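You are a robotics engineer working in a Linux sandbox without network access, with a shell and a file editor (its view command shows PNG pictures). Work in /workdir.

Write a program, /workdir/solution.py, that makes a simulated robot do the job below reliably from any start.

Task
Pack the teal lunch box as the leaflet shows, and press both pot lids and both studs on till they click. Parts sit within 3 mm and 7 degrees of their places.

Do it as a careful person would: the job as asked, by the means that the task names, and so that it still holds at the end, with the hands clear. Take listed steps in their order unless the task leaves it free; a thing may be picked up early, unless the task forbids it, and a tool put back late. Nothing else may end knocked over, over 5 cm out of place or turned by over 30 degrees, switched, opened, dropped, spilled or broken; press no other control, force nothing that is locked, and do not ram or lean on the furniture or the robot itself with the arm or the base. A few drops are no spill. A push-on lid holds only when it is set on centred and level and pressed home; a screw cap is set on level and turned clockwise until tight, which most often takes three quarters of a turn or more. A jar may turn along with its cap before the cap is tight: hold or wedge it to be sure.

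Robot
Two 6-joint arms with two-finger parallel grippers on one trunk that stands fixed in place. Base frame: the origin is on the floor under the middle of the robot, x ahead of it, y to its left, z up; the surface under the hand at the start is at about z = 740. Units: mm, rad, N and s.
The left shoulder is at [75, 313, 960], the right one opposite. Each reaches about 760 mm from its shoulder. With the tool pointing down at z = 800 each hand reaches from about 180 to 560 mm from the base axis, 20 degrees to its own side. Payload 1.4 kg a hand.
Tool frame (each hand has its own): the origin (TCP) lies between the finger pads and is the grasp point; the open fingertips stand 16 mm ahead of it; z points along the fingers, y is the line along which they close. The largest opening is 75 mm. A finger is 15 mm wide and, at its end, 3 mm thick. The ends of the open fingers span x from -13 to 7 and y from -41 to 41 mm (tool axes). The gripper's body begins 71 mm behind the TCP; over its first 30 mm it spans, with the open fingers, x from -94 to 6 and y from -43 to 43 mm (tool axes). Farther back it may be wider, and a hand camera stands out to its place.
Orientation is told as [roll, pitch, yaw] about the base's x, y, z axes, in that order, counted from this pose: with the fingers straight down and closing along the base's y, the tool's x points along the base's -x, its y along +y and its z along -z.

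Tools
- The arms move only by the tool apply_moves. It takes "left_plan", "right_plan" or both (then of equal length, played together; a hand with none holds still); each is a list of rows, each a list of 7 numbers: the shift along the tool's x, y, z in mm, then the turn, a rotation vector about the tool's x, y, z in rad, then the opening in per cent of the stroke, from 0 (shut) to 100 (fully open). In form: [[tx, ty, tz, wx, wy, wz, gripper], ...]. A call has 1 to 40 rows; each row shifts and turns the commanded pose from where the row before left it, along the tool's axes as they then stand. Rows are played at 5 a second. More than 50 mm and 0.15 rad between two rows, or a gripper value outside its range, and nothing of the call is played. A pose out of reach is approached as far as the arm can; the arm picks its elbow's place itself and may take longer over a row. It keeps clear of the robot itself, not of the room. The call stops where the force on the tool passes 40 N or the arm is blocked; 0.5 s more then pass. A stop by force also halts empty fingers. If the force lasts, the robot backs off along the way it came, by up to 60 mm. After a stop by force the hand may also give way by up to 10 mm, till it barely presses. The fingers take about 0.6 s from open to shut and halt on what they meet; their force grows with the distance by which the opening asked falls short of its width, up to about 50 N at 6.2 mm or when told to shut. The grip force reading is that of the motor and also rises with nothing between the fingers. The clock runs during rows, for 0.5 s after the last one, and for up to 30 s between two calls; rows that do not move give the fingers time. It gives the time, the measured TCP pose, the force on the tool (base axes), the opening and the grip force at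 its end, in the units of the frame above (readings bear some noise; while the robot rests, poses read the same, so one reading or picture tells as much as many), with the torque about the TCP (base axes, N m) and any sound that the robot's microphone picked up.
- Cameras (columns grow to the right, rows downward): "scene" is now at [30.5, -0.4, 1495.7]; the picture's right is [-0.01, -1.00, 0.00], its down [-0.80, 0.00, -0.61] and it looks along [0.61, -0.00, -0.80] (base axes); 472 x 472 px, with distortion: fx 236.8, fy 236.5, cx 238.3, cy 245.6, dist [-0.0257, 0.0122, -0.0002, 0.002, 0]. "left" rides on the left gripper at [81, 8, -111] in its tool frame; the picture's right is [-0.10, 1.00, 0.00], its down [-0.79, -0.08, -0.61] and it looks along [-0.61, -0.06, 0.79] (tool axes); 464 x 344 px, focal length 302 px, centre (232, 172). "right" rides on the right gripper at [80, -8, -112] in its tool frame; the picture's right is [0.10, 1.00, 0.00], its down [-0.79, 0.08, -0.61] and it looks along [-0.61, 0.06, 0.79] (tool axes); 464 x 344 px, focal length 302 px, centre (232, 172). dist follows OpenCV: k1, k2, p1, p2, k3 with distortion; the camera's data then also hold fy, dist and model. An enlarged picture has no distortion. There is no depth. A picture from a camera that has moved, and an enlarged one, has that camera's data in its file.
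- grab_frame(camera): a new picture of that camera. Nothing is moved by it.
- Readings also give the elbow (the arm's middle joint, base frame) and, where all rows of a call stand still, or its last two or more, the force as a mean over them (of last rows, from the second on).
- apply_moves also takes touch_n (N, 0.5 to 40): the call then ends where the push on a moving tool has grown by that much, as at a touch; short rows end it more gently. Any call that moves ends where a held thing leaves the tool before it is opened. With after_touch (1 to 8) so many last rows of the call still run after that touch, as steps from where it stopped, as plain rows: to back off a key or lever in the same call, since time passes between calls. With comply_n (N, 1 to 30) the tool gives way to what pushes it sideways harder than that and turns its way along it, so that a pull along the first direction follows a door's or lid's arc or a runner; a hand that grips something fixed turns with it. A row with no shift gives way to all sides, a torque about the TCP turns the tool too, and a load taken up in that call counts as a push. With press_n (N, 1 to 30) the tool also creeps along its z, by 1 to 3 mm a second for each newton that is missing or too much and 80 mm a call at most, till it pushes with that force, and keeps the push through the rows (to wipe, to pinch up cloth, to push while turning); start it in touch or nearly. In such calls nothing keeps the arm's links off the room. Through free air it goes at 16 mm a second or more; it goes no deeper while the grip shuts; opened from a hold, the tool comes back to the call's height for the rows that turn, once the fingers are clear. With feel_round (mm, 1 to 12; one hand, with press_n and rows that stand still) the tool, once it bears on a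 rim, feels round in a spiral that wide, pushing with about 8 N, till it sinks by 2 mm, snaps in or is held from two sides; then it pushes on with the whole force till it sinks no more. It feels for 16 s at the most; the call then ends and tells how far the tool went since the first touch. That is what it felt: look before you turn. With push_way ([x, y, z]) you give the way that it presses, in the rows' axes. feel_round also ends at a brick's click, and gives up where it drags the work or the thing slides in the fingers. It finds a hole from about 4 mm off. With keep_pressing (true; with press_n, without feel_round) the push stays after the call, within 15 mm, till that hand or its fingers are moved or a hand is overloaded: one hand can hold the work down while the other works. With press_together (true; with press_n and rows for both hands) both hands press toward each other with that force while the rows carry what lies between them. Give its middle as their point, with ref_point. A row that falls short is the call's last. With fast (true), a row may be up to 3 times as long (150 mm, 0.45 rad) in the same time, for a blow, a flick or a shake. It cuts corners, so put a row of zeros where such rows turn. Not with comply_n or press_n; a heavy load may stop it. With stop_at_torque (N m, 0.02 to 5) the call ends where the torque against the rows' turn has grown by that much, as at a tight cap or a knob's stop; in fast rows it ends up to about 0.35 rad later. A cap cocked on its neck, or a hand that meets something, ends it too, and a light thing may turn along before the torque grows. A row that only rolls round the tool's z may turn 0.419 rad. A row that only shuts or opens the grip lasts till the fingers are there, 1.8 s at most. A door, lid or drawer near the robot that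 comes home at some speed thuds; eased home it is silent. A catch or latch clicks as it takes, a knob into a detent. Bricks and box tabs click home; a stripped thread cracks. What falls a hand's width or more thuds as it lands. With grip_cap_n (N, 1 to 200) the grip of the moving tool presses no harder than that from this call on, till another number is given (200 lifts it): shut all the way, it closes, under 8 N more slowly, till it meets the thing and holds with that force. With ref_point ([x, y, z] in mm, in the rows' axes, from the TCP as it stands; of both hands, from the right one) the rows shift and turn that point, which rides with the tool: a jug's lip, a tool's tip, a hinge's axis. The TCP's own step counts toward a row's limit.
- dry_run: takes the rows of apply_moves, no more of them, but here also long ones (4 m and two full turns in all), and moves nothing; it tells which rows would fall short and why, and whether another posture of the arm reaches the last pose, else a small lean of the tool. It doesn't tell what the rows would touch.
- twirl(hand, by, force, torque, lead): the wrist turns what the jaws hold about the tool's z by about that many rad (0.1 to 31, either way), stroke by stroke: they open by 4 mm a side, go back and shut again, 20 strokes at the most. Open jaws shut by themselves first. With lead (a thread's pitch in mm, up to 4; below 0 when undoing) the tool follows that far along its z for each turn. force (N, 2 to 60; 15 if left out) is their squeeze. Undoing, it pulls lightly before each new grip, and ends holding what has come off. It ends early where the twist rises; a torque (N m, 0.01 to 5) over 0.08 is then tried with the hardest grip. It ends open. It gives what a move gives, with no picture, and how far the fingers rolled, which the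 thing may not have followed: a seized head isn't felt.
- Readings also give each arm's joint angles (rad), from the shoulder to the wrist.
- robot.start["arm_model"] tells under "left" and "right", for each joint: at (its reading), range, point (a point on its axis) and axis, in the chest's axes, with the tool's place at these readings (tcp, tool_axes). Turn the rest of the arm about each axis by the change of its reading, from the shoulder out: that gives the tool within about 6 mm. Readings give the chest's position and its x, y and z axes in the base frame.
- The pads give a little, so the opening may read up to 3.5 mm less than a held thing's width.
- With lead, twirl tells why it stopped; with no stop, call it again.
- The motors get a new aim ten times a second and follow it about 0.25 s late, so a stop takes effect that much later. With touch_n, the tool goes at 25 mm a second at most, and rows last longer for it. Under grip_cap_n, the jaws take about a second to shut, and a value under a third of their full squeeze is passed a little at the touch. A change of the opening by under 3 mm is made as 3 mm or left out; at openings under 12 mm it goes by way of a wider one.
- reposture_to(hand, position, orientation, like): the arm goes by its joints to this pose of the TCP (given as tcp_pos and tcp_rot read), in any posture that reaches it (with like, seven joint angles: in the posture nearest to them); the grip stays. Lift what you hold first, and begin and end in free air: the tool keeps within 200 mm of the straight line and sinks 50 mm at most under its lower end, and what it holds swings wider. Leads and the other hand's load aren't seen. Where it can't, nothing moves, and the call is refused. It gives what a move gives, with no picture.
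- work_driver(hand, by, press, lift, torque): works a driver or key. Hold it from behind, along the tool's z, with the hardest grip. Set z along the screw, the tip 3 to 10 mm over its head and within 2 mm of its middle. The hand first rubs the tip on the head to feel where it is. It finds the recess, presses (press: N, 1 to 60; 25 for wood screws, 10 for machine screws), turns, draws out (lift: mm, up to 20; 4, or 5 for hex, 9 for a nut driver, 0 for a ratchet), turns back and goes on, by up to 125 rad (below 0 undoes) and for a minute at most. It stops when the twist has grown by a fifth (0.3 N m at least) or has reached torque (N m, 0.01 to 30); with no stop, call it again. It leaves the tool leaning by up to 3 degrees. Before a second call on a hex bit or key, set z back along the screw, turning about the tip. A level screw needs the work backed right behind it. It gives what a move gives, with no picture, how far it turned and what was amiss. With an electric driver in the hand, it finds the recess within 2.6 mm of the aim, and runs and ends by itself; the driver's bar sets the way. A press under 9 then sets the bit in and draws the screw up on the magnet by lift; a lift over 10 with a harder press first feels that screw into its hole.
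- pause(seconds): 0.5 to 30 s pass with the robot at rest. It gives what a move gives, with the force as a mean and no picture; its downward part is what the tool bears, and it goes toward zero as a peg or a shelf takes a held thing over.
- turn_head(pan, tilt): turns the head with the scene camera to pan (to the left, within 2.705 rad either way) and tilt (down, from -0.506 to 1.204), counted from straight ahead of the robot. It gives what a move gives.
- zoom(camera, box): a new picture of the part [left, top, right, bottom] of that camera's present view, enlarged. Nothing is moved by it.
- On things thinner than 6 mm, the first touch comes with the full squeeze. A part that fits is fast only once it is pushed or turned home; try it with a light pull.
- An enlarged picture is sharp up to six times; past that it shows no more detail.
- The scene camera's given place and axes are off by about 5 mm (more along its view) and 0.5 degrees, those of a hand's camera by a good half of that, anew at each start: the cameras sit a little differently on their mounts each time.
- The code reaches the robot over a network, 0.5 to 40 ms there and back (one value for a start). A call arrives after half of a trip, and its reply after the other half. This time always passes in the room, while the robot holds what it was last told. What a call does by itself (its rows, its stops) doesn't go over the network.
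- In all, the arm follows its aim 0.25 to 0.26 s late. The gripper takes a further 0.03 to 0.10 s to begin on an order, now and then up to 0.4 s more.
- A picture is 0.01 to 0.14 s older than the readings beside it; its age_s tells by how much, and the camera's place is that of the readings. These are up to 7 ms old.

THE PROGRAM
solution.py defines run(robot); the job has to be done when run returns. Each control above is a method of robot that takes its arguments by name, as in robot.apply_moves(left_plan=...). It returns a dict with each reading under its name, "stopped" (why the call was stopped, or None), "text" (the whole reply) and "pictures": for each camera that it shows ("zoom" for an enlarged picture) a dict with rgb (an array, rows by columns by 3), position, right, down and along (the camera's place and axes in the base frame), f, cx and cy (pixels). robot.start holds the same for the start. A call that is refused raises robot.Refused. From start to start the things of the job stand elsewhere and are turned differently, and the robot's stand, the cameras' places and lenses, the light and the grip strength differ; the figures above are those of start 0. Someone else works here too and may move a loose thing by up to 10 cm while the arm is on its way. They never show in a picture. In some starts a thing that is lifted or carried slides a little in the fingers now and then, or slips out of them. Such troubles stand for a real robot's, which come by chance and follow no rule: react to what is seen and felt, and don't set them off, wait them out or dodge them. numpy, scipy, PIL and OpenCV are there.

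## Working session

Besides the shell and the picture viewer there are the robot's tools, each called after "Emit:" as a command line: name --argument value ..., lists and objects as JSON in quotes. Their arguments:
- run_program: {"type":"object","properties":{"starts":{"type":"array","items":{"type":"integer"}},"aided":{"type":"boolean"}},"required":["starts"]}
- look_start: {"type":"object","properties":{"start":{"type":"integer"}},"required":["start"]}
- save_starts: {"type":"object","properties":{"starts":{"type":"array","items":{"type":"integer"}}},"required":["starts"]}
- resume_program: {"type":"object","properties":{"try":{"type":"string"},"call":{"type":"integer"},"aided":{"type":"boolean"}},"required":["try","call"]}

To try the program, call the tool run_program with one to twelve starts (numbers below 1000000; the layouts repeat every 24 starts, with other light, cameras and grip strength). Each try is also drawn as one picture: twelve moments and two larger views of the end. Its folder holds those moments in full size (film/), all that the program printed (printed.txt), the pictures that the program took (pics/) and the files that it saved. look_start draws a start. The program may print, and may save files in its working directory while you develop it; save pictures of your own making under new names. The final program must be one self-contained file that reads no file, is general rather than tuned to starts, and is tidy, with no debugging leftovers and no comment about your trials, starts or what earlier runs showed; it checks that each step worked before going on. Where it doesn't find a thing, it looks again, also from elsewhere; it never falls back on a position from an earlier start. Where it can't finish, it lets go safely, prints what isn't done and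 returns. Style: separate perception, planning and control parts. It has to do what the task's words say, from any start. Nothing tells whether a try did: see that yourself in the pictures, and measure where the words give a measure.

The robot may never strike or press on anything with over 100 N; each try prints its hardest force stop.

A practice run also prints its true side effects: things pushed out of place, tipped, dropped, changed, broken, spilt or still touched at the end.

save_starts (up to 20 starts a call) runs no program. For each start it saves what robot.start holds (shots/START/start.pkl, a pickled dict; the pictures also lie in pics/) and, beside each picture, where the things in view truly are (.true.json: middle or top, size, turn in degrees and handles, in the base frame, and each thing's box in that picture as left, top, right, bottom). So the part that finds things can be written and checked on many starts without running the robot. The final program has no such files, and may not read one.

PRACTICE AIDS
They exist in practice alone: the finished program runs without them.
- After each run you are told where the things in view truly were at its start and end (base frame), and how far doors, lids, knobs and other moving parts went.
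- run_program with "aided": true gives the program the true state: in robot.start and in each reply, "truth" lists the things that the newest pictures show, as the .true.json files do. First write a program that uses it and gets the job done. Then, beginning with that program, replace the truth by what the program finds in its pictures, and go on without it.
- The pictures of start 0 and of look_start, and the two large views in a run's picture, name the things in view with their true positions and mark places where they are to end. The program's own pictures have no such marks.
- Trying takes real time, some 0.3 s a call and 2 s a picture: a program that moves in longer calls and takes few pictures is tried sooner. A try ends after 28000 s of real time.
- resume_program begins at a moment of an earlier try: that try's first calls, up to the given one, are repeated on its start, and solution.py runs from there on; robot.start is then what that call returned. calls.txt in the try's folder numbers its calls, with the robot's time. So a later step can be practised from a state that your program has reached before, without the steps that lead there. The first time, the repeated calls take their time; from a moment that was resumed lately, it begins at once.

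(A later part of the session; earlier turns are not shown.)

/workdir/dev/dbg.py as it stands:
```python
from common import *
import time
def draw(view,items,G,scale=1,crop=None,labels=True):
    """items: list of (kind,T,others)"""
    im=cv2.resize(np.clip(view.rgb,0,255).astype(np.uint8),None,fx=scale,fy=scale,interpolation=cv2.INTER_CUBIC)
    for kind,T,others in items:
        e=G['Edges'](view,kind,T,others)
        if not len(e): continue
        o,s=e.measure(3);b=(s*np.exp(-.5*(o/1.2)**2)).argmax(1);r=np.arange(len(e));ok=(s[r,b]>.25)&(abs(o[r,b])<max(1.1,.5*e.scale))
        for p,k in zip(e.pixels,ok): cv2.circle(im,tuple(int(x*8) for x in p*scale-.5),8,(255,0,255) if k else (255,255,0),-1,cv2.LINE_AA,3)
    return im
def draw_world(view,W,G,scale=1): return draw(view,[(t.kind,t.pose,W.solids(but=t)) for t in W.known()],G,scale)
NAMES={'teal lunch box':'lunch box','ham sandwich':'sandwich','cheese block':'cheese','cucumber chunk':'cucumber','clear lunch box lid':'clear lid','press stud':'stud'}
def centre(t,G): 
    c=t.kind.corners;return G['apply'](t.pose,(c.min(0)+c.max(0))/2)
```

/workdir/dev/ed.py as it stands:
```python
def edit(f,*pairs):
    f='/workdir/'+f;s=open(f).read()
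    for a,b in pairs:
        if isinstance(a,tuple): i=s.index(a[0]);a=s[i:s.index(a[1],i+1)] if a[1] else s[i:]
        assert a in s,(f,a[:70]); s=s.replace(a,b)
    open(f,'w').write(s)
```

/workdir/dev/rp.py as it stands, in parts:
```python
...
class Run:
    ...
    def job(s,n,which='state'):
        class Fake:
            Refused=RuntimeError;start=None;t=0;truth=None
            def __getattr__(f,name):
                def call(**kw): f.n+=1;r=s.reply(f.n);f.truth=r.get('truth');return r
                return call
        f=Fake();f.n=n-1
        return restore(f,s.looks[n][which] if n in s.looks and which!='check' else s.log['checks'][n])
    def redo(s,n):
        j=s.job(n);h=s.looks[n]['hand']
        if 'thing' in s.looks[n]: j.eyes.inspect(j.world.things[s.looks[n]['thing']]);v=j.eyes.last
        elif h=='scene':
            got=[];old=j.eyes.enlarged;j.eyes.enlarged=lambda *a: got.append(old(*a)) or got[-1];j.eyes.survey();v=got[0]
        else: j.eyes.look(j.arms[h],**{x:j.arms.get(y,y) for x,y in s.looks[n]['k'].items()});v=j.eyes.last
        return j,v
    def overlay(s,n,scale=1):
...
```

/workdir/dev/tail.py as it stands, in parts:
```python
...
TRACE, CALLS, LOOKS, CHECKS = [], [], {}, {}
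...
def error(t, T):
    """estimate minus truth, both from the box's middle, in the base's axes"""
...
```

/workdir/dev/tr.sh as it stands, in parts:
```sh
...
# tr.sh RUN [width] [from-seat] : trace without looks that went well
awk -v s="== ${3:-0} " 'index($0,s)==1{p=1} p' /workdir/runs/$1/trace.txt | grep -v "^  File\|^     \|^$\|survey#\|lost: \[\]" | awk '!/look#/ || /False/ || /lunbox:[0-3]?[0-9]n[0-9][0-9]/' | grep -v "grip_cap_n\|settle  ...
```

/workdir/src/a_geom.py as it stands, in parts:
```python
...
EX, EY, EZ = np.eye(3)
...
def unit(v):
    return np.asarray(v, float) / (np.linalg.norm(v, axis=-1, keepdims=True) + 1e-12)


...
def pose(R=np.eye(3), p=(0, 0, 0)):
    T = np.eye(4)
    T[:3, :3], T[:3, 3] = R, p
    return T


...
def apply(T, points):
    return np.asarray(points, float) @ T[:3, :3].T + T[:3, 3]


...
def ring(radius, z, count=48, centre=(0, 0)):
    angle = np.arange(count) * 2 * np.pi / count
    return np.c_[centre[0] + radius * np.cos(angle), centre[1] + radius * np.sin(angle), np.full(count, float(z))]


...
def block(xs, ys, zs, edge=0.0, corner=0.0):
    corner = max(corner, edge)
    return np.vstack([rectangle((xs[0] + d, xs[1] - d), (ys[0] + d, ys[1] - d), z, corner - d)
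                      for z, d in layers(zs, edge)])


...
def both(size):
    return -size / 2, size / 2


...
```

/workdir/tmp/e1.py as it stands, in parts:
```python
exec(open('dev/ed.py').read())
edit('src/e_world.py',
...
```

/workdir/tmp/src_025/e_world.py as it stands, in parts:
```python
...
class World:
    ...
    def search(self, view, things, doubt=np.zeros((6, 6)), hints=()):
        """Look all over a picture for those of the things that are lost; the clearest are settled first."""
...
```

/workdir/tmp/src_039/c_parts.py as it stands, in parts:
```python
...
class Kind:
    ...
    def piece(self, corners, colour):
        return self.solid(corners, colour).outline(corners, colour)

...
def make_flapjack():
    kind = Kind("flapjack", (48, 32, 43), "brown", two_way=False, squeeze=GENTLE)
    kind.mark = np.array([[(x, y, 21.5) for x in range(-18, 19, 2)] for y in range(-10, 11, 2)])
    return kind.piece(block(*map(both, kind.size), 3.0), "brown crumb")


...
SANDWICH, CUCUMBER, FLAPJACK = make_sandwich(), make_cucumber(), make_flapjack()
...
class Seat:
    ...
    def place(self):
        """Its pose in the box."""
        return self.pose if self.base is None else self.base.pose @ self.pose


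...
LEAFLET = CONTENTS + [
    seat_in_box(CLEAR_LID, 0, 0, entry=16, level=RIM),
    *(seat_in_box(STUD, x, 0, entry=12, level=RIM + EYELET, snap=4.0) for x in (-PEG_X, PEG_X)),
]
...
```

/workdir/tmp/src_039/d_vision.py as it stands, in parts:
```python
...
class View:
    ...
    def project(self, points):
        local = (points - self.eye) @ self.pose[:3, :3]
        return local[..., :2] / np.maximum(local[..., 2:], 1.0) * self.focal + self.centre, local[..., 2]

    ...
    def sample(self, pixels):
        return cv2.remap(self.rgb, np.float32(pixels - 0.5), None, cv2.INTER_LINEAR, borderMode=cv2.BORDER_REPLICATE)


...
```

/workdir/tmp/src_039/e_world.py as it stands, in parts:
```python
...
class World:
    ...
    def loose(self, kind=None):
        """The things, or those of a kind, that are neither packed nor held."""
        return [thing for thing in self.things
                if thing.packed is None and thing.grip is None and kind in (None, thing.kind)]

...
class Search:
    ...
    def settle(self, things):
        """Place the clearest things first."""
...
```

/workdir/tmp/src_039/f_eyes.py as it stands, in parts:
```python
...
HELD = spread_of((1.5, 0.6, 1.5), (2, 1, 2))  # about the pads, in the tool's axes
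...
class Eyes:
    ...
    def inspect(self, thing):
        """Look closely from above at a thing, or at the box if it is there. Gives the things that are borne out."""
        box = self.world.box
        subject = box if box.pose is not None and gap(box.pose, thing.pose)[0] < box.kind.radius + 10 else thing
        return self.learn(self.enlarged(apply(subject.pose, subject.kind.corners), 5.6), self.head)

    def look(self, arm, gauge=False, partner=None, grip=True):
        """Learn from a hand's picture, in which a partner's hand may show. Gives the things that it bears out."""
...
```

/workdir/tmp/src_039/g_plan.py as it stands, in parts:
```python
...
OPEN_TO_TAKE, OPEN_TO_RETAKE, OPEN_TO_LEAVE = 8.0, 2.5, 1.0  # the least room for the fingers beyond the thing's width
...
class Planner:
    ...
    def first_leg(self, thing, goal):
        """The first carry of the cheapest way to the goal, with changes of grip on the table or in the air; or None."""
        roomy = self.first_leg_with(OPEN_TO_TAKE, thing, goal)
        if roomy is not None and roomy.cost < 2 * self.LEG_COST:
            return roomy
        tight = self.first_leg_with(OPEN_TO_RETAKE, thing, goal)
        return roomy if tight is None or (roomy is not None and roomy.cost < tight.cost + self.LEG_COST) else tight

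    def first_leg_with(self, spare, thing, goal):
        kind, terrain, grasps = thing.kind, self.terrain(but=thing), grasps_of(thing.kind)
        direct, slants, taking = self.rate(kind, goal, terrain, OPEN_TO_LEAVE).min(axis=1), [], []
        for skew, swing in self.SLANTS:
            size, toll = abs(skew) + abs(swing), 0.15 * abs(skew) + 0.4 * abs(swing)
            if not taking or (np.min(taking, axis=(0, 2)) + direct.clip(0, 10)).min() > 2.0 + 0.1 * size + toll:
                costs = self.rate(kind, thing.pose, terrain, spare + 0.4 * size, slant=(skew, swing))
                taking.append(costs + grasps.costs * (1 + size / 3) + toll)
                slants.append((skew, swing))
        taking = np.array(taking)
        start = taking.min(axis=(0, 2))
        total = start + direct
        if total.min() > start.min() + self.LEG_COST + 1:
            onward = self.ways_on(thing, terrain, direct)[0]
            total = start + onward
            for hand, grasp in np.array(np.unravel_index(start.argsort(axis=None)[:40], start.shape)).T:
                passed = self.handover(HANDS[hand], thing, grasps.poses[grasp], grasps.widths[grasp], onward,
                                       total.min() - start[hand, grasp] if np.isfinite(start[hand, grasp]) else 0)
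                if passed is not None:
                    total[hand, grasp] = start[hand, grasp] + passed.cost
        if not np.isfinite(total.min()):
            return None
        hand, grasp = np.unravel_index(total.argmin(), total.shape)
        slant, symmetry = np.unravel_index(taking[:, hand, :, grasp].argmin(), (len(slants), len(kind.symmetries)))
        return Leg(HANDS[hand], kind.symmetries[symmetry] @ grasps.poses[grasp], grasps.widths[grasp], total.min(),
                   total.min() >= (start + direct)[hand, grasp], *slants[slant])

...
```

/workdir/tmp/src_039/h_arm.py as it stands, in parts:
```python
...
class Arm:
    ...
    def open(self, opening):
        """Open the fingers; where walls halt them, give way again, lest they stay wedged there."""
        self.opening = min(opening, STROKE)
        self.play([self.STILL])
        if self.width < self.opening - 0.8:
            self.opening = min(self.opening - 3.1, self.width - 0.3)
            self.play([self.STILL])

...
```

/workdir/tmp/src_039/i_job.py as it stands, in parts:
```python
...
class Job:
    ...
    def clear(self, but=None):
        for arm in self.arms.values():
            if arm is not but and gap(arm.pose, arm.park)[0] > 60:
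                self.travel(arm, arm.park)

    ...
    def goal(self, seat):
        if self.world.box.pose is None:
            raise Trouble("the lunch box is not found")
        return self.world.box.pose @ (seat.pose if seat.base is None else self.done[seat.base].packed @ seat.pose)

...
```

Emit:
run_program --starts '[121,122,123,124,126,127]' --aided true

```text
start 121: the program ran to its end; ended at 856 s after 676 calls; force stops 0; side effects: none; picture: runs/039_start121/film.png
truly, at the start (base frame, mm): teal lunch box middle [515.0, 12.0, 765.0], turned -90.0 degrees; ice pack middle [573.0, 510.0, 765.0], turned 177.0 degrees; divider middle [552.0, 207.0, 775.0], turned -91.0 degrees; divider middle [587.0, 206.0, 775.0], turned -91.0 degrees; divider middle [622.0, 206.0, 775.0], turned -91.0 degrees; ham sandwich middle [281.0, 267.0, 763.0], turned 76.0 degrees; ham sandwich middle [301.0, 401.0, 763.0], turned 162.0 degrees; cheese block middle [484.0, 377.0, 772.0], turned 55.0 degrees; flapjack middle [463.0, 200.0, 771.0], turned -91.0 degrees; cucumber chunk middle [359.0, 166.0, 762.0], turned -130.0 degrees; red pot middle [568.0, 366.0, 771.0], turned -128.0 degrees; yellow pot middle [549.0, 285.0, 771.0], turned -91.0 degrees; clear lunch box lid middle [566.0, -303.0, 778.0], turned -90.0 degrees; red pot lid middle [452.0, -188.0, 756.0], turned -90.0 degrees; yellow pot lid middle [311.0, 50.0, 746.0], turned 41.0 degrees; press stud middle [308.0, -371.0, 750.0], turned -134.0 degrees
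truly, at the end (base frame, mm): teal lunch box middle [514.0, 15.0, 765.0], turned -90.0 degrees; ice pack middle [513.0, 47.0, 769.0], turned 180.0 degrees; divider middle [513.0, 89.0, 769.0], turned -90.0 degrees; divider middle [538.0, 6.0, 769.0], turned -90.0 degrees; divider middle [489.0, 5.0, 769.0], turned -90.0 degrees; ham sandwich middle [550.0, 89.0, 767.0], turned 0.0 degrees; ham sandwich middle [477.0, 89.0, 767.0], turned -180.0 degrees; cheese block middle [466.0, 5.0, 766.0], turned 90.0 degrees; flapjack middle [561.0, 6.0, 765.0], turned -90.0 degrees; cucumber chunk middle [512.0, 6.0, 766.0], turned 169.0 degrees; red pot middle [479.0, -60.0, 765.0], turned 96.0 degrees; yellow pot middle [548.0, -60.0, 765.0], turned 150.0 degrees; clear lunch box lid middle [514.0, 15.0, 802.0], turned -90.0 degrees; red pot lid middle [479.0, -60.0, 783.0], turned -87.0 degrees; yellow pot lid middle [548.0, -60.0, 783.0], turned -22.0 degrees; press stud middle [513.0, -107.0, 788.0], turned 159.0 degrees
Trying again: the right arm was stopped: stopped in row 1 (right hand): the held thing left the tool; the commanded pose is now the measured one
Trying again: the left arm was stopped: stopped in row 1 (right hand): the held thing left the tool; the commanded pose is now the measured one

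start 122: the program ran to its end; ended at 663 s after 552 calls; force stops 0; side effects: none; picture: runs/039_start122/film.png
truly, at the start (base frame, mm): teal lunch box middle [465.0, 162.0, 765.0], turned -90.0 degrees; ice pack middle [634.0, 553.0, 765.0], turned 97.0 degrees; divider middle [494.0, 365.0, 775.0], turned -90.0 degrees; divider middle [530.0, 365.0, 775.0], turned -90.0 degrees; divider middle [564.0, 365.0, 775.0], turned -90.0 degrees; ham sandwich middle [523.0, 569.0, 773.0], turned 77.0 degrees; ham sandwich middle [299.0, 425.0, 763.0], turned 162.0 degrees; cheese block middle [264.0, 204.0, 762.0], turned 145.0 degrees; flapjack middle [408.0, 357.0, 771.0], turned -90.0 degrees; cucumber chunk middle [530.0, 661.0, 762.0], turned 106.0 degrees; red pot middle [638.0, 381.0, 761.0], turned -116.0 degrees; yellow pot middle [492.0, 443.0, 771.0], turned -90.0 degrees; clear lunch box lid middle [520.0, -155.0, 778.0], turned -93.0 degrees; red pot lid middle [413.0, -34.0, 756.0], turned -93.0 degrees; yellow pot lid middle [362.0, -122.0, 754.0], turned -78.0 degrees; press stud middle [666.0, 17.0, 750.0], turned 71.0 degrees
truly, at the end (base frame, mm): teal lunch box middle [466.0, 162.0, 765.0], turned -90.0 degrees; ice pack middle [467.0, 194.0, 769.0], turned 0.0 degrees; divider middle [466.0, 237.0, 769.0], turned -90.0 degrees; divider middle [490.0, 152.0, 769.0], turned -90.0 degrees; divider middle [442.0, 153.0, 769.0], turned -90.0 degrees; ham sandwich middle [430.0, 236.0, 767.0], turned 0.0 degrees; ham sandwich middle [503.0, 235.0, 767.0], turned -90.0 degrees; cheese block middle [417.0, 152.0, 766.0], turned 90.0 degrees; flapjack middle [512.0, 154.0, 765.0], turned -90.0 degrees; cucumber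 chunk middle [464.0, 152.0, 766.0], turned 90.0 degrees; red pot middle [431.0, 88.0, 765.0], turned -68.0 degrees; yellow pot middle [502.0, 87.0, 765.0], turned 62.0 degrees; clear lunch box lid middle [466.0, 162.0, 802.0], turned -90.0 degrees; red pot lid middle [431.0, 88.0, 783.0], turned 131.0 degrees; yellow pot lid middle [502.0, 87.0, 783.0], turned 119.0 degrees; press stud middle [466.0, 40.0, 788.0], turned -79.0 degrees
Trying again: the flapjack cannot be taken where it lies
Trying again: the flapjack cannot be taken where it lies
Trying again: the flapjack cannot be taken where it lies

start 123: the program ran to its end; ended at 600 s after 489 calls; force stops 0; side effects: none; picture: runs/039_start123/film.png
truly, at the start (base frame, mm): teal lunch box middle [455.0, -44.0, 765.0], turned -91.0 degrees; ice pack middle [568.0, 337.0, 775.0], turned -90.0 degrees; divider middle [496.0, 165.0, 775.0], turned -90.0 degrees; divider middle [531.0, 165.0, 775.0], turned -90.0 degrees; divider middle [566.0, 165.0, 775.0], turned -90.0 degrees; ham sandwich middle [635.0, 247.0, 763.0], turned -102.0 degrees; ham sandwich middle [336.0, 176.0, 768.0], turned 75.0 degrees; cheese block middle [328.0, 258.0, 762.0], turned -109.0 degrees; flapjack middle [408.0, 157.0, 771.0], turned -90.0 degrees; cucumber chunk middle [631.0, 421.0, 762.0], turned -75.0 degrees; red pot middle [464.0, 459.0, 765.0], turned 125.0 degrees; yellow pot middle [492.0, 243.0, 771.0], turned -90.0 degrees; clear lunch box lid middle [519.0, -355.0, 778.0], turned -89.0 degrees; red pot lid middle [403.0, -242.0, 756.0], turned -89.0 degrees; yellow pot lid middle [369.0, -346.0, 756.0], turned -69.0 degrees; press stud middle [307.0, -183.0, 750.0], turned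 -132.0 degrees
truly, at the end (base frame, mm): teal lunch box middle [455.0, -44.0, 765.0], turned -91.0 degrees; ice pack middle [456.0, -12.0, 769.0], turned 179.0 degrees; divider middle [456.0, 30.0, 769.0], turned -91.0 degrees; divider middle [480.0, -54.0, 769.0], turned -91.0 degrees; divider middle [432.0, -53.0, 769.0], turned -91.0 degrees; ham sandwich middle [420.0, 31.0, 767.0], turned 180.0 degrees; ham sandwich middle [493.0, 29.0, 767.0], turned 89.0 degrees; cheese block middle [408.0, -53.0, 766.0], turned -91.0 degrees; flapjack middle [503.0, -53.0, 765.0], turned -91.0 degrees; cucumber chunk middle [454.0, -53.0, 766.0], turned -88.0 degrees; red pot middle [420.0, -118.0, 765.0], turned -36.0 degrees; yellow pot middle [489.0, -119.0, 765.0], turned -51.0 degrees; clear lunch box lid middle [456.0, -44.0, 802.0], turned -91.0 degrees; red pot lid middle [420.0, -118.0, 783.0], turned -89.0 degrees; yellow pot lid middle [489.0, -119.0, 783.0], turned -8.0 degrees; press stud middle [457.0, 78.0, 788.0], turned -132.0 degrees

start 124: the program ran to its end; ended at 667 s after 539 calls; force stops 0; side effects: none; picture: runs/039_start124/film.png
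truly, at the start (base frame, mm): teal lunch box middle [491.0, 107.0, 765.0], turned -93.0 degrees; ice pack middle [686.0, 348.0, 765.0], turned 76.0 degrees; divider middle [546.0, 315.0, 775.0], turned -90.0 degrees; divider middle [581.0, 315.0, 775.0], turned -90.0 degrees; divider middle [616.0, 315.0, 775.0], turned -90.0 degrees; ham sandwich middle [311.0, 523.0, 763.0], turned 22.0 degrees; ham sandwich middle [335.0, 243.0, 763.0], turned 105.0 degrees; cheese block middle [542.0, 615.0, 756.0], turned -169.0 degrees; flapjack middle [458.0, 307.0, 771.0], turned -90.0 degrees; cucumber chunk middle [340.0, 321.0, 762.0], turned 131.0 degrees; red pot middle [542.0, 475.0, 771.0], turned -90.0 degrees; yellow pot middle [542.0, 393.0, 771.0], turned -90.0 degrees; clear lunch box lid middle [566.0, -203.0, 778.0], turned -90.0 degrees; red pot lid middle [452.0, -88.0, 756.0], turned -90.0 degrees; yellow pot lid middle [384.0, -251.0, 746.0], turned -4.0 degrees; press stud middle [454.0, -300.0, 760.0], turned -113.0 degrees
truly, at the end (base frame, mm): teal lunch box middle [495.0, 107.0, 765.0], turned -92.0 degrees; ice pack middle [497.0, 139.0, 769.0], turned -2.0 degrees; divider middle [498.0, 181.0, 769.0], turned -92.0 degrees; divider middle [519.0, 97.0, 769.0], turned -92.0 degrees; divider middle [471.0, 99.0, 769.0], turned -92.0 degrees; ham sandwich middle [461.0, 181.0, 767.0], turned 178.0 degrees; ham sandwich middle [533.0, 178.0, 767.0], turned -92.0 degrees; cheese block middle [447.0, 99.0, 766.0], turned -93.0 degrees; flapjack middle [541.0, 97.0, 765.0], turned -92.0 degrees; cucumber chunk middle [494.0, 98.0, 766.0], turned 41.0 degrees; red pot middle [457.0, 33.0, 765.0], turned 11.0 degrees; yellow pot middle [527.0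, 31.0, 765.0], turned -82.0 degrees; clear lunch box lid middle [495.0, 107.0, 802.0], turned -92.0 degrees; red pot lid middle [457.0, 33.0, 783.0], turned -122.0 degrees; yellow pot lid middle [527.0, 31.0, 783.0], turned 44.0 degrees; press stud middle [499.0, 229.0, 788.0], turned 47.0 degrees
Trying again: the flapjack cannot be taken where it lies

start 126: the program ran to its end; ended at 647 s after 511 calls; force stops 0; side effects: none; picture: runs/039_start126/film.png
truly, at the start (base frame, mm): teal lunch box middle [470.0, 63.0, 765.0], turned -86.0 degrees; ice pack middle [635.0, 452.0, 765.0], turned -84.0 degrees; divider middle [496.0, 265.0, 775.0], turned -90.0 degrees; divider middle [531.0, 265.0, 775.0], turned -90.0 degrees; divider middle [566.0, 265.0, 775.0], turned -90.0 degrees; ham sandwich middle [252.0, 435.0, 763.0], turned 55.0 degrees; ham sandwich middle [302.0, 252.0, 763.0], turned 98.0 degrees; cheese block middle [224.0, 308.0, 762.0], turned -31.0 degrees; flapjack middle [408.0, 257.0, 771.0], turned -90.0 degrees; cucumber chunk middle [422.0, 409.0, 772.0], turned -47.0 degrees; red pot middle [422.0, 521.0, 771.0], turned 167.0 degrees; yellow pot middle [492.0, 343.0, 771.0], turned -90.0 degrees; clear lunch box lid middle [516.0, -253.0, 778.0], turned -90.0 degrees; red pot lid middle [402.0, -138.0, 756.0], turned -90.0 degrees; yellow pot lid middle [212.0, -276.0, 746.0], turned -82.0 degrees; press stud middle [397.0, -226.0, 760.0], turned 145.0 degrees
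truly, at the end (base frame, mm): teal lunch box middle [471.0, 64.0, 765.0], turned -86.0 degrees; ice pack middle [469.0, 96.0, 769.0], turned -176.0 degrees; divider middle [466.0, 138.0, 769.0], turned -86.0 degrees; divider middle [496.0, 57.0, 769.0], turned -86.0 degrees; divider middle [448.0, 54.0, 769.0], turned -86.0 degrees; ham sandwich middle [429.0, 135.0, 767.0], turned -86.0 degrees; ham sandwich middle [502.0, 142.0, 767.0], turned 94.0 degrees; cheese block middle [425.0, 53.0, 766.0], turned -86.0 degrees; flapjack middle [519.0, 58.0, 765.0], turned -86.0 degrees; cucumber chunk middle [472.0, 55.0, 766.0], turned -158.0 degrees; red pot middle [442.0, -12.0, 765.0], turned -67.0 degrees; yellow pot middle [511.0, -7.0, 765.0], turned -112.0 degrees; clear lunch box lid middle [471.0, 65.0, 802.0], turned -86.0 degrees; red pot lid middle [442.0, -12.0, 783.0], turned -71.0 degrees; yellow pot lid middle [511.0, -7.0, 783.0], turned -96.0 degrees; press stud middle [463.0, 186.0, 788.0], turned 100.0 degrees
Trying again: the lunch box is not where it was

start 127: the program ran to its end; ended at 651 s after 512 calls; force stops 0; side effects: none; picture: runs/039_start127/film.png
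truly, at the start (base frame, mm): teal lunch box middle [515.0, 112.0, 765.0], turned -90.0 degrees; ice pack middle [684.0, 435.0, 765.0], turned 74.0 degrees; divider middle [546.0, 315.0, 775.0], turned -90.0 degrees; divider middle [581.0, 315.0, 775.0], turned -90.0 degrees; divider middle [616.0, 315.0, 775.0], turned -90.0 degrees; ham sandwich middle [458.0, 545.0, 773.0], turned -90.0 degrees; ham sandwich middle [310.0, 148.0, 763.0], turned -104.0 degrees; cheese block middle [710.0, 291.0, 762.0], turned -82.0 degrees; flapjack middle [458.0, 307.0, 771.0], turned -90.0 degrees; cucumber chunk middle [438.0, 373.0, 772.0], turned 71.0 degrees; red pot middle [355.0, 510.0, 761.0], turned -107.0 degrees; yellow pot middle [542.0, 393.0, 771.0], turned -90.0 degrees; clear lunch box lid middle [566.0, -203.0, 778.0], turned -90.0 degrees; red pot lid middle [452.0, -88.0, 756.0], turned -90.0 degrees; yellow pot lid middle [245.0, -234.0, 746.0], turned -173.0 degrees; press stud middle [653.0, -15.0, 750.0], turned 130.0 degrees
truly, at the end (base frame, mm): teal lunch box middle [454.0, 124.0, 765.0], turned -89.0 degrees; ice pack middle [454.0, 156.0, 769.0], turned 1.0 degrees; divider middle [453.0, 198.0, 769.0], turned -89.0 degrees; divider middle [478.0, 115.0, 769.0], turned -89.0 degrees; divider middle [431.0, 114.0, 769.0], turned -89.0 degrees; ham sandwich middle [489.0, 200.0, 767.0], turned 90.0 degrees; ham sandwich middle [416.0, 198.0, 767.0], turned 1.0 degrees; cheese block middle [405.0, 114.0, 766.0], turned -89.0 degrees; flapjack middle [502.0, 115.0, 765.0], turned -89.0 degrees; cucumber chunk middle [453.0, 114.0, 766.0], turned 60.0 degrees; red pot middle [420.0, 48.0, 765.0], turned -102.0 degrees; yellow pot middle [491.0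, 49.0, 765.0], turned -145.0 degrees; clear lunch box lid middle [454.0, 124.0, 802.0], turned -89.0 degrees; red pot lid middle [420.0, 48.0, 783.0], turned 92.0 degrees; yellow pot lid middle [491.0, 49.0, 783.0], turned 112.0 degrees; press stud middle [456.0, 2.0, 788.0], turned -166.0 degrees
```

```bash
cd /workdir; for s in 122 124; do awk '/^== 8 /{p=1} /^== 9 /{p=0} p' runs/039_start$s/trace.txt | grep -v "^   #" | sed 's/ \(lunbox\|fooboa\|lidboa\|clelid\|redpot\|yelpot\|redpotlid\|yelpotlid\|stu.\):[0-9nd]*//g' | cut -c1-170 | head -22; grep -A1 "== review" runs/039_start$s/trace.txt | tail -1 | sed 's/.*ERR/ERR/' | cut -c1-200; done; dev/sum.sh 039_start121 | sed 's/{search[^}]*}//g; s/{SCOUT[^}]*}//g' | grep -o "## 1[1-5].*" | cut -c1-1200
```

```text
== 8 flapjack @276 t=337.3
  take fla left at [406. 360. 771.] w48 lean7 skew0/0 cost2.0 
  look#278 l cam0.3/0.1 fla:83
   search [('fla', array([406., 360., 771.]))]
  look#285 l held[True 74 [-1.4 -0.  -0.9  0.1 -0.2  0.1]] cam0.4/0.1 ERR[ 0.8  0.8 -0.5] tilt 0/0
  look#287 l held[True 77 [ 0.1  0.  -0.2  0.   0.1  0.1]] cam0.3/0.3 ERR[ 0.8 -0.3  0.4] tilt 1/1
  look#290 l held[True 78 [ 0.1  0.  -0.2  0.  -0.   0. ]] cam0.5/0.2 ERR[ 0.7 -0.1  0. ] tilt 0/0
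   place
  look#292 l cam0.8/0.1 ERR[ 0.6  0.1 -0.3] tilt 0/0
  look#294 l cam0.0/0.1 ERR[ 1.  -0.1 -0.7] tilt 0/0
  look#296 l cam0.0/0.0 ERR[ 0.9  0.1 -0.1] tilt 0/0
  look#298 l cam0.1/0.0 ERR[ 1.1 -0.  -0.3] tilt 0/0
  look#300 l cam0.1/0.0 ERR[ 1.  -0.2 -0.1] tilt 0/0
   -> True lag [-0.6  0.9  1.2]
  inspect#305 cam0.0/0.0 fla:80 ERR[0.5 0.1 0.7] tilt 0/0
  sits False [-1.9 -1.5 -0.  -0.   0.1  0.1]
== 8 flapjack @305 t=370.0
  TOW fla [510. 156. 766.]
  TROUBLE the flapjack cannot be taken where it lies
  survey#308 cam0.3/0.0 fla:63
   lost: [] 0.6s
== 8 flapjack @315 t=373.0
ERR[0. 0. 0.] tilt 0/0 | fla [-1.9 -1.5] | cuc [-0.2 -1.5] | san0 [1.3 0.5] | san1 [-0.3  0.2] | che [-0.2 -0.4]
== 8 flapjack @303 t=371.1
  take fla left at [454. 309. 772.] w48 lean15 skew0/0 cost2.0 
  look#305 l cam0.4/0.2 fla:74
   search [('fla', array([454., 310., 771.]))]
  look#313 l held[True 69/72 [-0.7 -0.1 -0.   0.  -0.1 -0.1]] cam0.6/0.2 ERR[-0.3  1.6 -0.2] tilt 0/0
  look#315 l held[True 75 [ 0.1 -0.   0.  -0.1  0.   0. ]] cam0.5/0.2 ERR[ 0.8 -1.  -0.7] tilt 1/1
  look#318 l held[True 70 [ 0.1  0.  -0.2 -0.1 -0.   0. ]] cam0.5/0.1 ERR[ 0.6 -0.2 -0.4] tilt 0/0
   place
  look#320 l cam0.2/0.1 ERR[ 1.2 -0.4 -0.1] tilt 0/0
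   -> True lag [-0.4  0.2  3.3]
  inspect#324 cam0.0/0.0 fla:82 ERR[ 0.5 -0.1  0.6] tilt 0/0
  sits False [-1.8 -1.1 -0.  -0.   0.2 -0. ]
== 8 flapjack @324 t=398.0
  TOW fla [535.  98. 765.]
  TROUBLE the flapjack cannot be taken where it lies
  survey#327 cam0.1/0.0 fla:78
   lost: [] 0.8s
ERR[0. 0. 0.] tilt 0/0 | fla [-1.8 -1. ] | cuc [-0.5 -0.2] | san0 [1.3 0.8] | san1 [ 1.2 -0.6] | che [-0.1  0.5]
## 11 red pot lid @508: r w58 L0 snapF9 ok(0.4,0.9) ## 12 yellow pot lid @534: r w58 L23 snapF10 ok(0.0,-0.5) ## review:   ## 13 clear lid @562: r w69 L30 {TROUBLE the right arm was stopped: stopped in row 1 (right hand): the held thing left the tool; the commanded pose is now the measured one} {TROUBLE the left arm was stopped: stopped in row 1 (right hand): the held thing left the tool; the commanded pose is now the measured one}  {RECOVERED clelid [ 562. -304.  800.] 0 ERR[-0.9 -0.5  0.2] tilt 0/0} ## 13 clear lid @584: r w69 L53 X X ok(-0.2,1.0) ## 14 stud @620: l w20 L45  snapF13 ok(0.2,0.7) ## 15 stud @649: r w20 L0  snapF13 ok(-1.3,1.2) {time 856.4 cpu 167}
```

```bash
cd /workdir; cat > dev/pq.py <<'E'
"""placement quality of soft food in aided runs (base axes)"""
import re,glob,sys,numpy as np
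np.set_printoptions(precision=1,suppress=True)
V=lambda s:np.array(s.split(),float)
D={}
for f in sorted(glob.glob('/workdir/runs/0[23][0-9]_*/trace.txt')):
    if int(f.split('/')[3][:3])<int(sys.argv[1]): continue
    for sec in open(f).read().split('\n== '):
        m=re.search(r'held\[True.*?ERR\[([^\]]*)\][^\n]*\n   place.*?-> True lag \[([^\]]*)\]\n  inspect[^\n]*ERR\[([^\]]*)\][^\n]*\n  sits \w+ \[([^\]]*)\]',sec,re.S);t=re.search(r'take (\w\w\w)\d? (\w)\w+ at .*? w(\d+)',sec)
        if not(m and t): continue
        herr=V(re.findall(r'ERR\[([^\]]*)\]',sec[:sec.rindex('-> True lag')])[-1])[:2]
        lag,err,s=V(m[2]),V(m[3]),V(m[4]);seen=np.array([s[1],-s[0]]);true=seen-err[:2]
        if np.abs(true).max()>6: continue
        D.setdefault((t[1],t[2],t[3]),[]).append(np.r_[true,lag,herr,err[:2],true-(lag[:2]-herr),sec[sec.rindex('   place'):].count('look#')])
for k,v in sorted(D.items()):
    v=np.array(v)
    if len(v)>2:
        print(k,len(v),'r>2:%d r>2.5:%d'%tuple((np.linalg.norm(v[:,:2],axis=1)>x).sum() for x in(2,2.5)),' '.join(f'{n}{v[:,a:b].mean(0)}±{v[:,a:b].std(0)}' for n,a,b in(('true',0,2),('lag',2,5),('heldERR',5,7),('inspERR',7,9),('release',9,11),('looks',11,12))))
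E
python3 dev/pq.py 23
```

```text
('che', 'l', '48') 29 r>2:3 r>2.5:1 true[0.2 0.1]±[1.1 0.8] lag[ 0.1 -0.2  2.3]±[0.6 0.5 1.1] heldERR[-0.1 -0.1]±[0.8 0.6] inspERR[ 0.  -0.1]±[0.4 0.3] release[0.1 0.1]±[0.8 0.6] looks[2.9]±[1.7]
('che', 'r', '48') 3 r>2:1 r>2.5:1 true[1.3 0.1]±[1.  1.1] lag[ 0.  -1.3  2. ]±[0.3 1.4 0. ] heldERR[-1.5 -0.9]±[1.5 0.2] inspERR[-0.2 -0.3]±[0.3 0.1] release[-0.3  0.5]±[0.2 0.7] looks[3.3]±[1.2]
('cuc', 'l', '35') 19 r>2:2 r>2.5:1 true[-0.2  0.5]±[1.1 0.5] lag[-0.1  0.2  2. ]±[0.5 0.5 0.9] heldERR[-0.2 -0.1]±[1.  0.4] inspERR[-0.  -0.1]±[0.5 0.4] release[-0.3  0.1]±[0.4 0.4] looks[2.7]±[1.7]
('cuc', 'r', '35') 3 r>2:0 r>2.5:0 true[0.2 0.6]±[0.8 0.1] lag[0.3 0.  2.1]±[0.4 0.2 0.4] heldERR[-0.6 -0.2]±[0.7 0.3] inspERR[ 0.4 -0.5]±[0.2 0.1] release[-0.7  0.4]±[0.5 0.4] looks[1.]±[0.]
('fla', 'l', '48') 28 r>2:8 r>2.5:5 true[-0.4  0.8]±[1.2 0.8] lag[0.2 0.3 2. ]±[0.6 0.5 0.8] heldERR[ 0.7 -0.2]±[0.9 0.5] inspERR[ 0.1 -0.2]±[0.4 0.5] release[0.  0.2]±[0.5 0.5] looks[3.2]±[1.6]
('fla', 'r', '48') 5 r>2:3 r>2.5:3 true[-1.7  0.1]±[1.6 0.8] lag[ 0.2 -0.2  1.3]±[0.4 0.3 1.1] heldERR[ 1.8 -0.1]±[1.5 0.8] inspERR[ 0.4 -0.5]±[0.4 0.3] release[-0.1  0.2]±[0.4 0.1] looks[3.2]±[0.7]
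('san', 'l', '52') 75 r>2:17 r>2.5:8 true[-0.3 -0.2]±[0.9 1.1] lag[0.  0.  2.2]±[0.5 0.6 0.9] heldERR[0.3 0. ]±[1.1 2.3] inspERR[0.3 0.4]±[0.7 0.6] release[-0.1 -0.2]±[1.  1.7] looks[2.7]±[1.5]
```

```bash
cd /workdir/dev; export OMP_NUM_THREADS=1; cat > pq2.py <<'E'
from rp import *
V=lambda s:np.array(s.split(),float);D={}
for f in sorted(glob.glob('/workdir/runs/0[23][0-9]_*/trace.txt')):
    run=f.split('/')[3]
    if int(run[:3])<23: continue
    txt=open(f).read();L=None
    for sec in txt.split('\n== '):
        m=re.search(r'look#(\d+) (\w) held\[True[^\n]*ERR\[([^\]]*)\][^\n]*\n(?:   settle[^\n]*\n)?   place',sec);t=re.search(r'take (\w\w\w)\d? ',sec)
        if not(m and t): continue
        L=L or pickle.load(open(f.replace('trace.txt','log.pkl'),'rb'))
        h='left' if m[2]=='l' else 'right';T=L['looks'][int(m[1])]['after']['arms'][h]['reading'];e=V(m[3])
        if np.abs(e).max()>6: continue
        x=unit(T[:3,0]*(1,1,0));y=np.cross(EZ,x)
        D.setdefault((t[1],'camfar' if x[0]>.7 else 'camnear' if x[0]<-.7 else 'side'),[]).append([e@x,e@y*(1 if h=='left' else -1),e[2],np.degrees(np.arcsin(T[2,0]))])
for k,v in sorted(D.items()): v=np.array(v);print(k,len(v),v.mean(0),v.std(0),'corr z',np.corrcoef(v[:,0],v[:,2])[0,1].round(2) if len(v)>3 else '')
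for run,n in(('039_start122',305),('039_start124',324)):
    R=Run(run);j=R.job(n,'check');t=j.world.loose(FLAPJACK)[0]
    for sp in (2.5,1,0,-1): l=j.planner.first_leg_with(sp,t,j.goal(LEAFLET[8]));print(run,sp,l and (l.hand,l.width,round(l.cost,1),l.direct,l.skew,l.swing),end=' | ')
    print()
E
python3 pq2.py 2>&1 | tail -16 | cut -c1-420
```

```text
('che', 'camnear') 35 [ -0.1  -0.1   0.5 -18.5] [ 0.7  0.5  0.5 20.5] corr z 0.13
('che', 'side') 4 [ -0.5  -0.1   0.6 -25. ] [ 0.7  0.3  0.3 19.1] corr z 0.13
('cuc', 'camfar') 5 [ 0.7 -0.3 -1.1 14.4] [0.2 0.3 0.8 0.1] corr z -0.47
('cuc', 'camnear') 37 [ -0.    0.1   0.7 -23.8] [1.  0.4 0.6 9.2] corr z 0.4
('fla', 'camnear') 38 [ -0.7   0.1   0.3 -24.5] [0.9 0.6 0.8 9.9] corr z 0.63
('fla', 'side') 1 [ -0.5   1.    0.8 -45.3] [0. 0. 0. 0.] corr z 
('san', 'camnear') 21 [ -0.3   0.1   0.9 -20.9] [ 0.6  0.6  0.6 13.5] corr z 0.03
('san', 'side') 54 [ 0.2 -0.3  0.6 -5.3] [ 1.   0.9  0.8 13.3] corr z 0.18
039_start122 2.5 None | 039_start122 1 ('left', np.int64(48), np.float64(4.2), np.True_, 0, 0) | 039_start122 0 ('left', np.int64(48), np.float64(3.9), np.True_, 0, 0) | 039_start122 -1 ('left', np.int64(48), np.float64(3.9), np.True_, 0, 0) | 
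039_start124 2.5 None | 039_start124 1 ('left', np.int64(48), np.float64(3.9), np.True_, 0, 0) | 039_start124 0 ('left', np.int64(48), np.float64(3.9), np.True_, 0, 0) | 039_start124 -1 ('left', np.int64(48), np.float64(3.7), np.True_, 0, 0) | 
```

```bash
cd /workdir; python3 - <<'E'
exec(open('dev/ed.py').read())
edit('src/g_plan.py',(('        roomy = self.first_leg_with(','    def first_leg_with('),'''        leg = self.first_leg_with(OPEN_TO_TAKE, thing, goal)
        if leg is None or leg.cost > 2 * self.LEG_COST:
            tight = self.first_leg_with(OPEN_TO_RETAKE, thing, goal)
            if leg is None or (tight is not None and tight.cost + self.LEG_COST < leg.cost):
                leg = tight
        return leg or self.first_leg_with(0.0, thing, goal)  # a finger's tapered back may brush a neighbour

'''))
E
cd dev; export OMP_NUM_THREADS=1; cat > pq3.py <<'E'
from rp import *
import rp
V=lambda s:np.array(s.split(),float);D={};part=int(sys.argv[1])
VAR={'now':((48,32,43),3.0,0),'small':((47.6,31.6,42.6),3.0,0),'edge4':((48,32,43),4.0,0),'thin':((48,31.2,43),3.0,0),'short':((47.3,32,43),3.0,0),'low':((48,32,42.2),3.0,-.4),'high':((48,32,44),3.0,.5)}
for f in sorted(glob.glob('/workdir/runs/0[23][0-9]_*/trace.txt'))[part::2]:
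    run=f.split('/')[3]
    if int(run[:3])<23: continue
    R=None
    for sec in open(f).read().split('\n== '):
        m=re.search(r'look#(\d+) (\w) held\[True[^\n]*ERR\[([^\]]*)\][^\n]*\n(?:   settle[^\n]*\n)?   place',sec)
        if not(m and 'take fla' in sec) or np.abs(V(m[3])).max()>6: continue
        R=R or Run(run);n=int(m[1]);h='left' if m[2]=='l' else 'right'
        for name,(size,edge,dz) in VAR.items():
            FLAPJACK.outlines[:]=[(block(*map(both,size),edge)+(0,0,dz),'brown crumb','outer')]
            j=R.job(n);a=j.arms[h];a.load.spread=HELD*1.0;j.eyes.look(a);TRACE.clear()
            e=V(re.search(r'ERR\[([^\]]*)\]',error(a.load,a.pose@a.load.grip))[1]);x=unit(a.pose[:3,0]*(1,1,0));y=np.cross(EZ,x)
            D.setdefault(name,[]).append([e@x,e@y,e[2]])
pickle.dump(D,open(f'../tmp/pq{part}.pkl','wb'))
E
(python3 pq3.py 0 & python3 pq3.py 1; wait) 2>&1 | tail -3; python3 -c "
import pickle,numpy as np
a,b=[pickle.load(open(f'../tmp/pq{k}.pkl','rb')) for k in (0,1)]
for k in a: v=np.array(a[k]+b[k]);print(k,len(v),v.mean(0).round(2),v.std(0).round(2))"
```

```text
now 39 [-0.56  0.11 -0.09] [1.   0.6  1.72]
small 39 [-0.36  0.11  0.48] [1.02 0.61 0.88]
edge4 39 [-0.35  0.11  0.32] [1.04 0.6  1.41]
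thin 39 [-0.48  0.11  0.38] [1.01 0.61 0.85]
short 39 [-0.25  0.1   0.4 ] [1.   0.61 0.84]
low 39 [-0.62  0.1   0.48] [1.04 0.61 0.81]
high 39 [-0.49  0.11 -0.12] [1.01 0.6  0.78]
```

```bash
cd /workdir; python3 - <<'E'
exec(open('dev/ed.py').read())
edit('src/c_parts.py',('''    return kind.piece(block(*map(both, kind.size), 3.0), "brown crumb")''','''    return kind.piece(block(both(47.4), both(31.8), both(43), 3.0), "brown crumb")'''))
E
awk '/^== review/{p=1} /^== 14 /{p=0} p' runs/039_start121/trace.txt | sed 's/ \(fooboa\|lidboa\|redpot\|yelpot\|redpotlid\|yelpotlid\|stu.\):[0-9nd]*//g' | cut -c1-230 | head -22; grep -B3 -A3 "TROUBLE" runs/039_start126/trace.txt | cut -c1-200
```

```text
== review
  inspect#560 cam0.0/0.0 lunbox:54 che:91 san1:62 cuc:4n48 san0:68 fla:75 ERR[0. 0. 0.] tilt 0/0
   search [('cuc', None)]
  look#562 l cam0.6/0.2 lunbox:63 san1:60 che:89 san0:89
   search [('cuc', array([511.,   4., 766.]))] | fla [-0.6 -1. ] | cuc [-0.5 -1.5] | san0 [-0.4  0.1] | san1 [0.6 0.4] | che [0.7 0.2]
== 13 clear lid @562 t=715.2
  take clelid right at [ 566. -307.  801.] w69 lean30 skew0/0 cost1.0 
  look#565 r cam1.1/0.1 clelid:77
   #569 728.1s {'grip_cap_n': 45.0} w 69.7 g 50.1 F [0.6, 0.3, 0.9]  
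   #572 731.7s {} w 0.0 g 38.7 F [1.6, -0.6, -0.4] STOP stopped in row 1 (right hand): the held thing left the tool; the commanded pose is now the measured one 
  TROUBLE the right arm was stopped: stopped in row 1 (right hand): the held thing left the tool; the commanded pose is now the measured one
   #573 732.1s {} w 74.2 g 0.0 F [-1.0, -0.6, 0.8] STOP stopped in row 1 (right hand): the held thing left the tool; the commanded pose is now the measured one 
  TROUBLE the left arm was stopped: stopped in row 1 (right hand): the held thing left the tool; the commanded pose is now the measured one
  survey#577 cam0.0/0.0 lunbox:66
   search [('clelid', array([ 562., -304.,  800.]))]
   lost: [] 5.6s
  RECOVERED clelid [ 562. -304.  800.] 0 ERR[-0.9 -0.5  0.2] tilt 0/0 
== 13 clear lid @584 t=736.9
  take clelid right at [ 562. -304.  800.] w69 lean53 skew0/0 cost2.1 
  look#586 r cam0.7/0.0 clelid:87
   #590 750.5s {'grip_cap_n': 45.0} w 69.7 g 50.2 F [-1.3, 0.0, 1.3]  
  look#594 r held[True 78 [ 0.2  0.2  0.4 -0.4 -0.1 -0.5]] cam0.5/0.3 ERR[0.3 0.1 0.4] tilt 1/1
   #418 525.2s {'grip_cap_n': 45.0} w 69.6 g 41.8 F [-1.1, 0.3, 3.5]  
  look#422 r held[True 83 [-0.6  0.   0.9 -0.1 -0.1  0. ]] cam0.0/0.0 lidboa:14n57 ERR[ 1.1 -1.1  0.2] tilt 1/1
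  look#424 r held[True 77 [-0.1  0.   0.3  0.2 -0.   0.1]] cam0.0/0.0 lunbox:37n354 lidboa:15n12 fooboa:29n45 (1.3s) ERR[ 2.6 -2.1  0.4] tilt 0/0
  TROUBLE the lunch box is not where it was
  look#427 r held[True 79 [-0.1  0.   0.2  0.1  0.   0.1]] cam1.0/0.0 lunbox:52 fooboa:24n44 (1.2s) ERR[ 0.9 -0.7 -0.1] tilt 0/1
  survey#429 cam0.1/0.0 lunbox:69 fooboa:81d2 lidboa:93d6 stu0:91 stu1:86
   lost: [] 0.7s
```

```bash
cd /workdir/dev; export OMP_NUM_THREADS=1; python3 - <<'E'
from rp import *
R=Run('039_start121');ims=[]
for n in (560,562):
    j,v=R.redo(n);t=[t for t in j.world.things if t.kind is CUCUMBER][0];T=t.pose if t.pose is not None else j.goal(LEAFLET[7])
    p=v.project(apply(T,[0,0,22]))[0].astype(int);c=v.rgb[p[1]-60:p[1]+60,p[0]-90:p[0]+90].clip(0,255).astype(np.uint8);ims.append(cv2.resize(c,None,fx=3,fy=3,interpolation=cv2.INTER_CUBIC))
    for r in (0,8,12,14,16,17):
        s=v.sample(v.project(apply(T,ring(r,22,12)))[0][None])[0];h=cv2.cvtColor(np.float32(np.median(s,0)[None,None])/255,cv2.COLOR_RGB2HSV)[0,0];print(n,r,'%.0f %.2f %.2f'%tuple(h),end=' | ')
    print(j.eyes.tints['scene'][-1])
cv2.imwrite('../tmp/a.png',np.hstack(ims)[:,:,::-1])
E
grep -o "cuc:[0-9n]*" ../runs/039_start121/trace.txt | tr '\n' ' '; ../dev/sum.sh 039_start121 | sed 's/{SCOUT[^}]*}//g' | grep -o "## 7.*## 8" | cut -c1-900
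```

```text
560 0 77 0.12 1.01 | 560 8 84 0.21 0.97 | 560 12 84 0.27 0.95 | 560 14 84 0.27 0.94 | 560 16 89 0.36 0.69 | 560 17 89 0.92 0.32 | [120.  92.  53.]
562 0 55 0.25 1.01 | 562 8 65 0.30 0.95 | 562 12 70 0.33 0.95 | 562 14 70 0.34 0.89 | 562 16 78 0.34 0.70 | 562 17 88 0.47 0.44 | [120.  92.  53.]
cuc:71 cuc:89 cuc:2n48 cuc:4n48 ## 7 cucumber @264: r w35 L22 {search [('cuc', array([359., 164., 763.]))]} {search [('cuc', None)]} {search [('cuc', array([511.,   4., 766.]))]} ok(-0.4,-1.1) ## 8 flapjack @294: l w48 L38 {search [('fla', array([465., 199., 771.]))]} OFF(1.0,-1.8) ## 8 flapjack @320: l w48 L38 s-4/0 {search [('fla', array([560.,   2., 766.]))]} OFF(0.6,-2.5) ## 8 flapjack @354: r w48 L30 s-4/0 {search [('fla', array([557.,   2., 766.]))]} OFF(-0.8,-2.8) ## 8 flapjack @386: r w48 L30 s-4/0 {search [('fla', array([557.,   3., 766.]))]} OFF(0.7,-2.8) ## 8 flapjack @412: r w48 L30 s-4/0 {search [('fla', array([558.,   2., 766.]))]} ## 8
```

View /workdir/tmp/a.png

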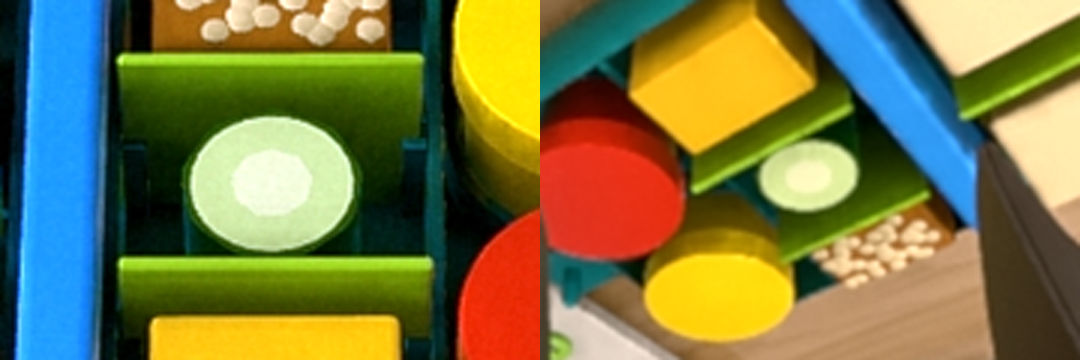

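```bash
cd /workdir; awk '/^== 8 /{p=1} /^== 9 /{p=0} p' runs/039_start121/trace.txt | grep -E "held|sits|inspect|lag|take" | sed 's/ \(fooboa\|lidboa\|clelid\|redpot\|yelpot\|redpotlid\|yelpotlid\|stu.\):[0-9nd]*//g; s/ cam[0-9./]*//; s/ tilt.*//; s/  */ /g' | cut -c1-120 | sed -n '1,32p'; cd dev;  export OMP_NUM_THREADS=1; n=$(awk '/^== 8 /{p=1} /^== 9 /{p=0} p' ../runs/039_start121/trace.txt | grep -B1 "^   place" | grep -o "look#[0-9]*" | tr -d 'look#' | head -3 | tr '\n' ' '); echo $n; python3 - $n <<'E'
from rp import *
R=Run('039_start121');ns=[int(a) for a in sys.argv[1:]]
cv2.imwrite('../tmp/a.png',np.hstack([R.overlay(n,3)[330:870,400:1000] for n in ns[:2]])[:,:,::-1])
E
```

```text
 take fla left at [466. 198. 771.] w48 lean38 skew0/0 cost3.0 
 look#304 l held[True 62/63 [-0.5 -0.1 0. 0.2 -0.1 -0.1]] lunbox:80 ERR[ 2.2 2.3 -0. ]
 look#306 l held[True 71 [-0. -0. 0.1 0.2 -0. 0.1]] lunbox:73 ERR[-0.3 0.6 1.2]
 look#311 l held[True 53/71 [-0. -0. 0. 0. 0. -0.]] lunbox:55 (1.2s) ERR[1.7 0.5 0.8]
 -> True lag [ 0.2 -0.8 1.9]
 inspect#320 lunbox:63d2 fla:75d2 ERR[0.2 0.2 0.6]
 sits False [ 1. -1.8 -0. 0. -0. -0.3]
 take fla left at [559. 2. 766.] w48 lean38 skew-4/0 cost6.0 
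 look#331 l held[True 72 [-0.6 -0.8 0.5 1.6 -0.7 -1.1]] lunbox:56 ERR[0.6 0.8 1.1]
 look#333 l held[True 73 [-0.1 -0.1 0.4 0.6 -0.3 0.1]] lunbox:57d2 ERR[1.2 0.4 0.5]
 look#338 l held[True 61/69 [-0. 0. 0.1 0.1 0. 0. ]] lunbox:59d2 (1.3s) ERR[ 2.7 0.2 -0.6]
 -> True lag [ 0.7 -0.4 3.3]
 inspect#354 lunbox:62d2 fla:69d2 ERR[ 0.5 -0.4 0.6]
 sits False [ 0.6 -2.5 -0.1 0. 0. -1.2]
 take fla right at [558. 3. 765.] w48 lean30 skew-4/0 cost6.1 
 look#364 r held[True 76 [-1.7 -0.7 0.8 1.6 -1.5 -1.3]] lunbox:64d2 ERR[-0.7 0.4 0.1]
 look#366 r held[True 73 [-0.2 -0.1 0.3 0.4 -0.2 -0.1]] lunbox:61 ERR[-0.5 -0.3 -1.5]
 look#370 r held[True 64/57 [-0. 0. 0. 0.1 0.1 0. ]] lunbox:56 (1.4s) ERR[ 0.6 -0.4 -0.5]
 -> True lag [0.4 0.9 2.5]
 inspect#386 lunbox:63d2 fla:70d2 ERR[0.2 0. 0.6]
 sits False [-0.8 -2.8 -0.1 0. 0. -0.3]
 take fla right at [558. 4. 766.] w48 lean30 skew-4/0 cost6.1 
 look#397 r held[True 69/73 [-1.2 -0.5 0.6 1.5 -1.4 -0.7]] lunbox:51 (1.2s) ERR[ 0.1 0.3 -0.9]
 look#399 r held[True 70/71 [-0.3 -0.1 0.3 0.6 -0.5 -0.1]] lunbox:48n160d2 (1.3s) ERR[ 2.5 0.3 -2. ]
 look#402 r held[True 63/61 [-0. 0. -0. 0.2 0. 0.1]] lunbox:55 (1.3s) ERR[ 1.4 0.1 -0.9]
 -> True lag [ 0.3 -0.3 2.6]
 inspect#412 lunbox:64 fla:73d2 ERR[ 0.2 -0.4 0.6]
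 sits False [ 0.7 -2.8 -0.1 0. 0.1 -1.1]
 take fla right at [558. 3. 765.] w48 lean30 skew-4/0 cost6.1 
 look#423 r held[True 72 [-3.3 -0.5 0.5 1.3 -3.3 -0.4]] lunbox:50d2 ERR[ 0.4 -0.4 -1.2]
 look#425 r held[True 82 [-0.3 -0.1 0.7 0.6 -0.3 -0.1]] lunbox:77d2 ERR[ 0.8 2. -2.1]
 inspect#431 lunbox:68 fla:79d4 ERR[-0. 0.1 0.6]
311 338 402
```

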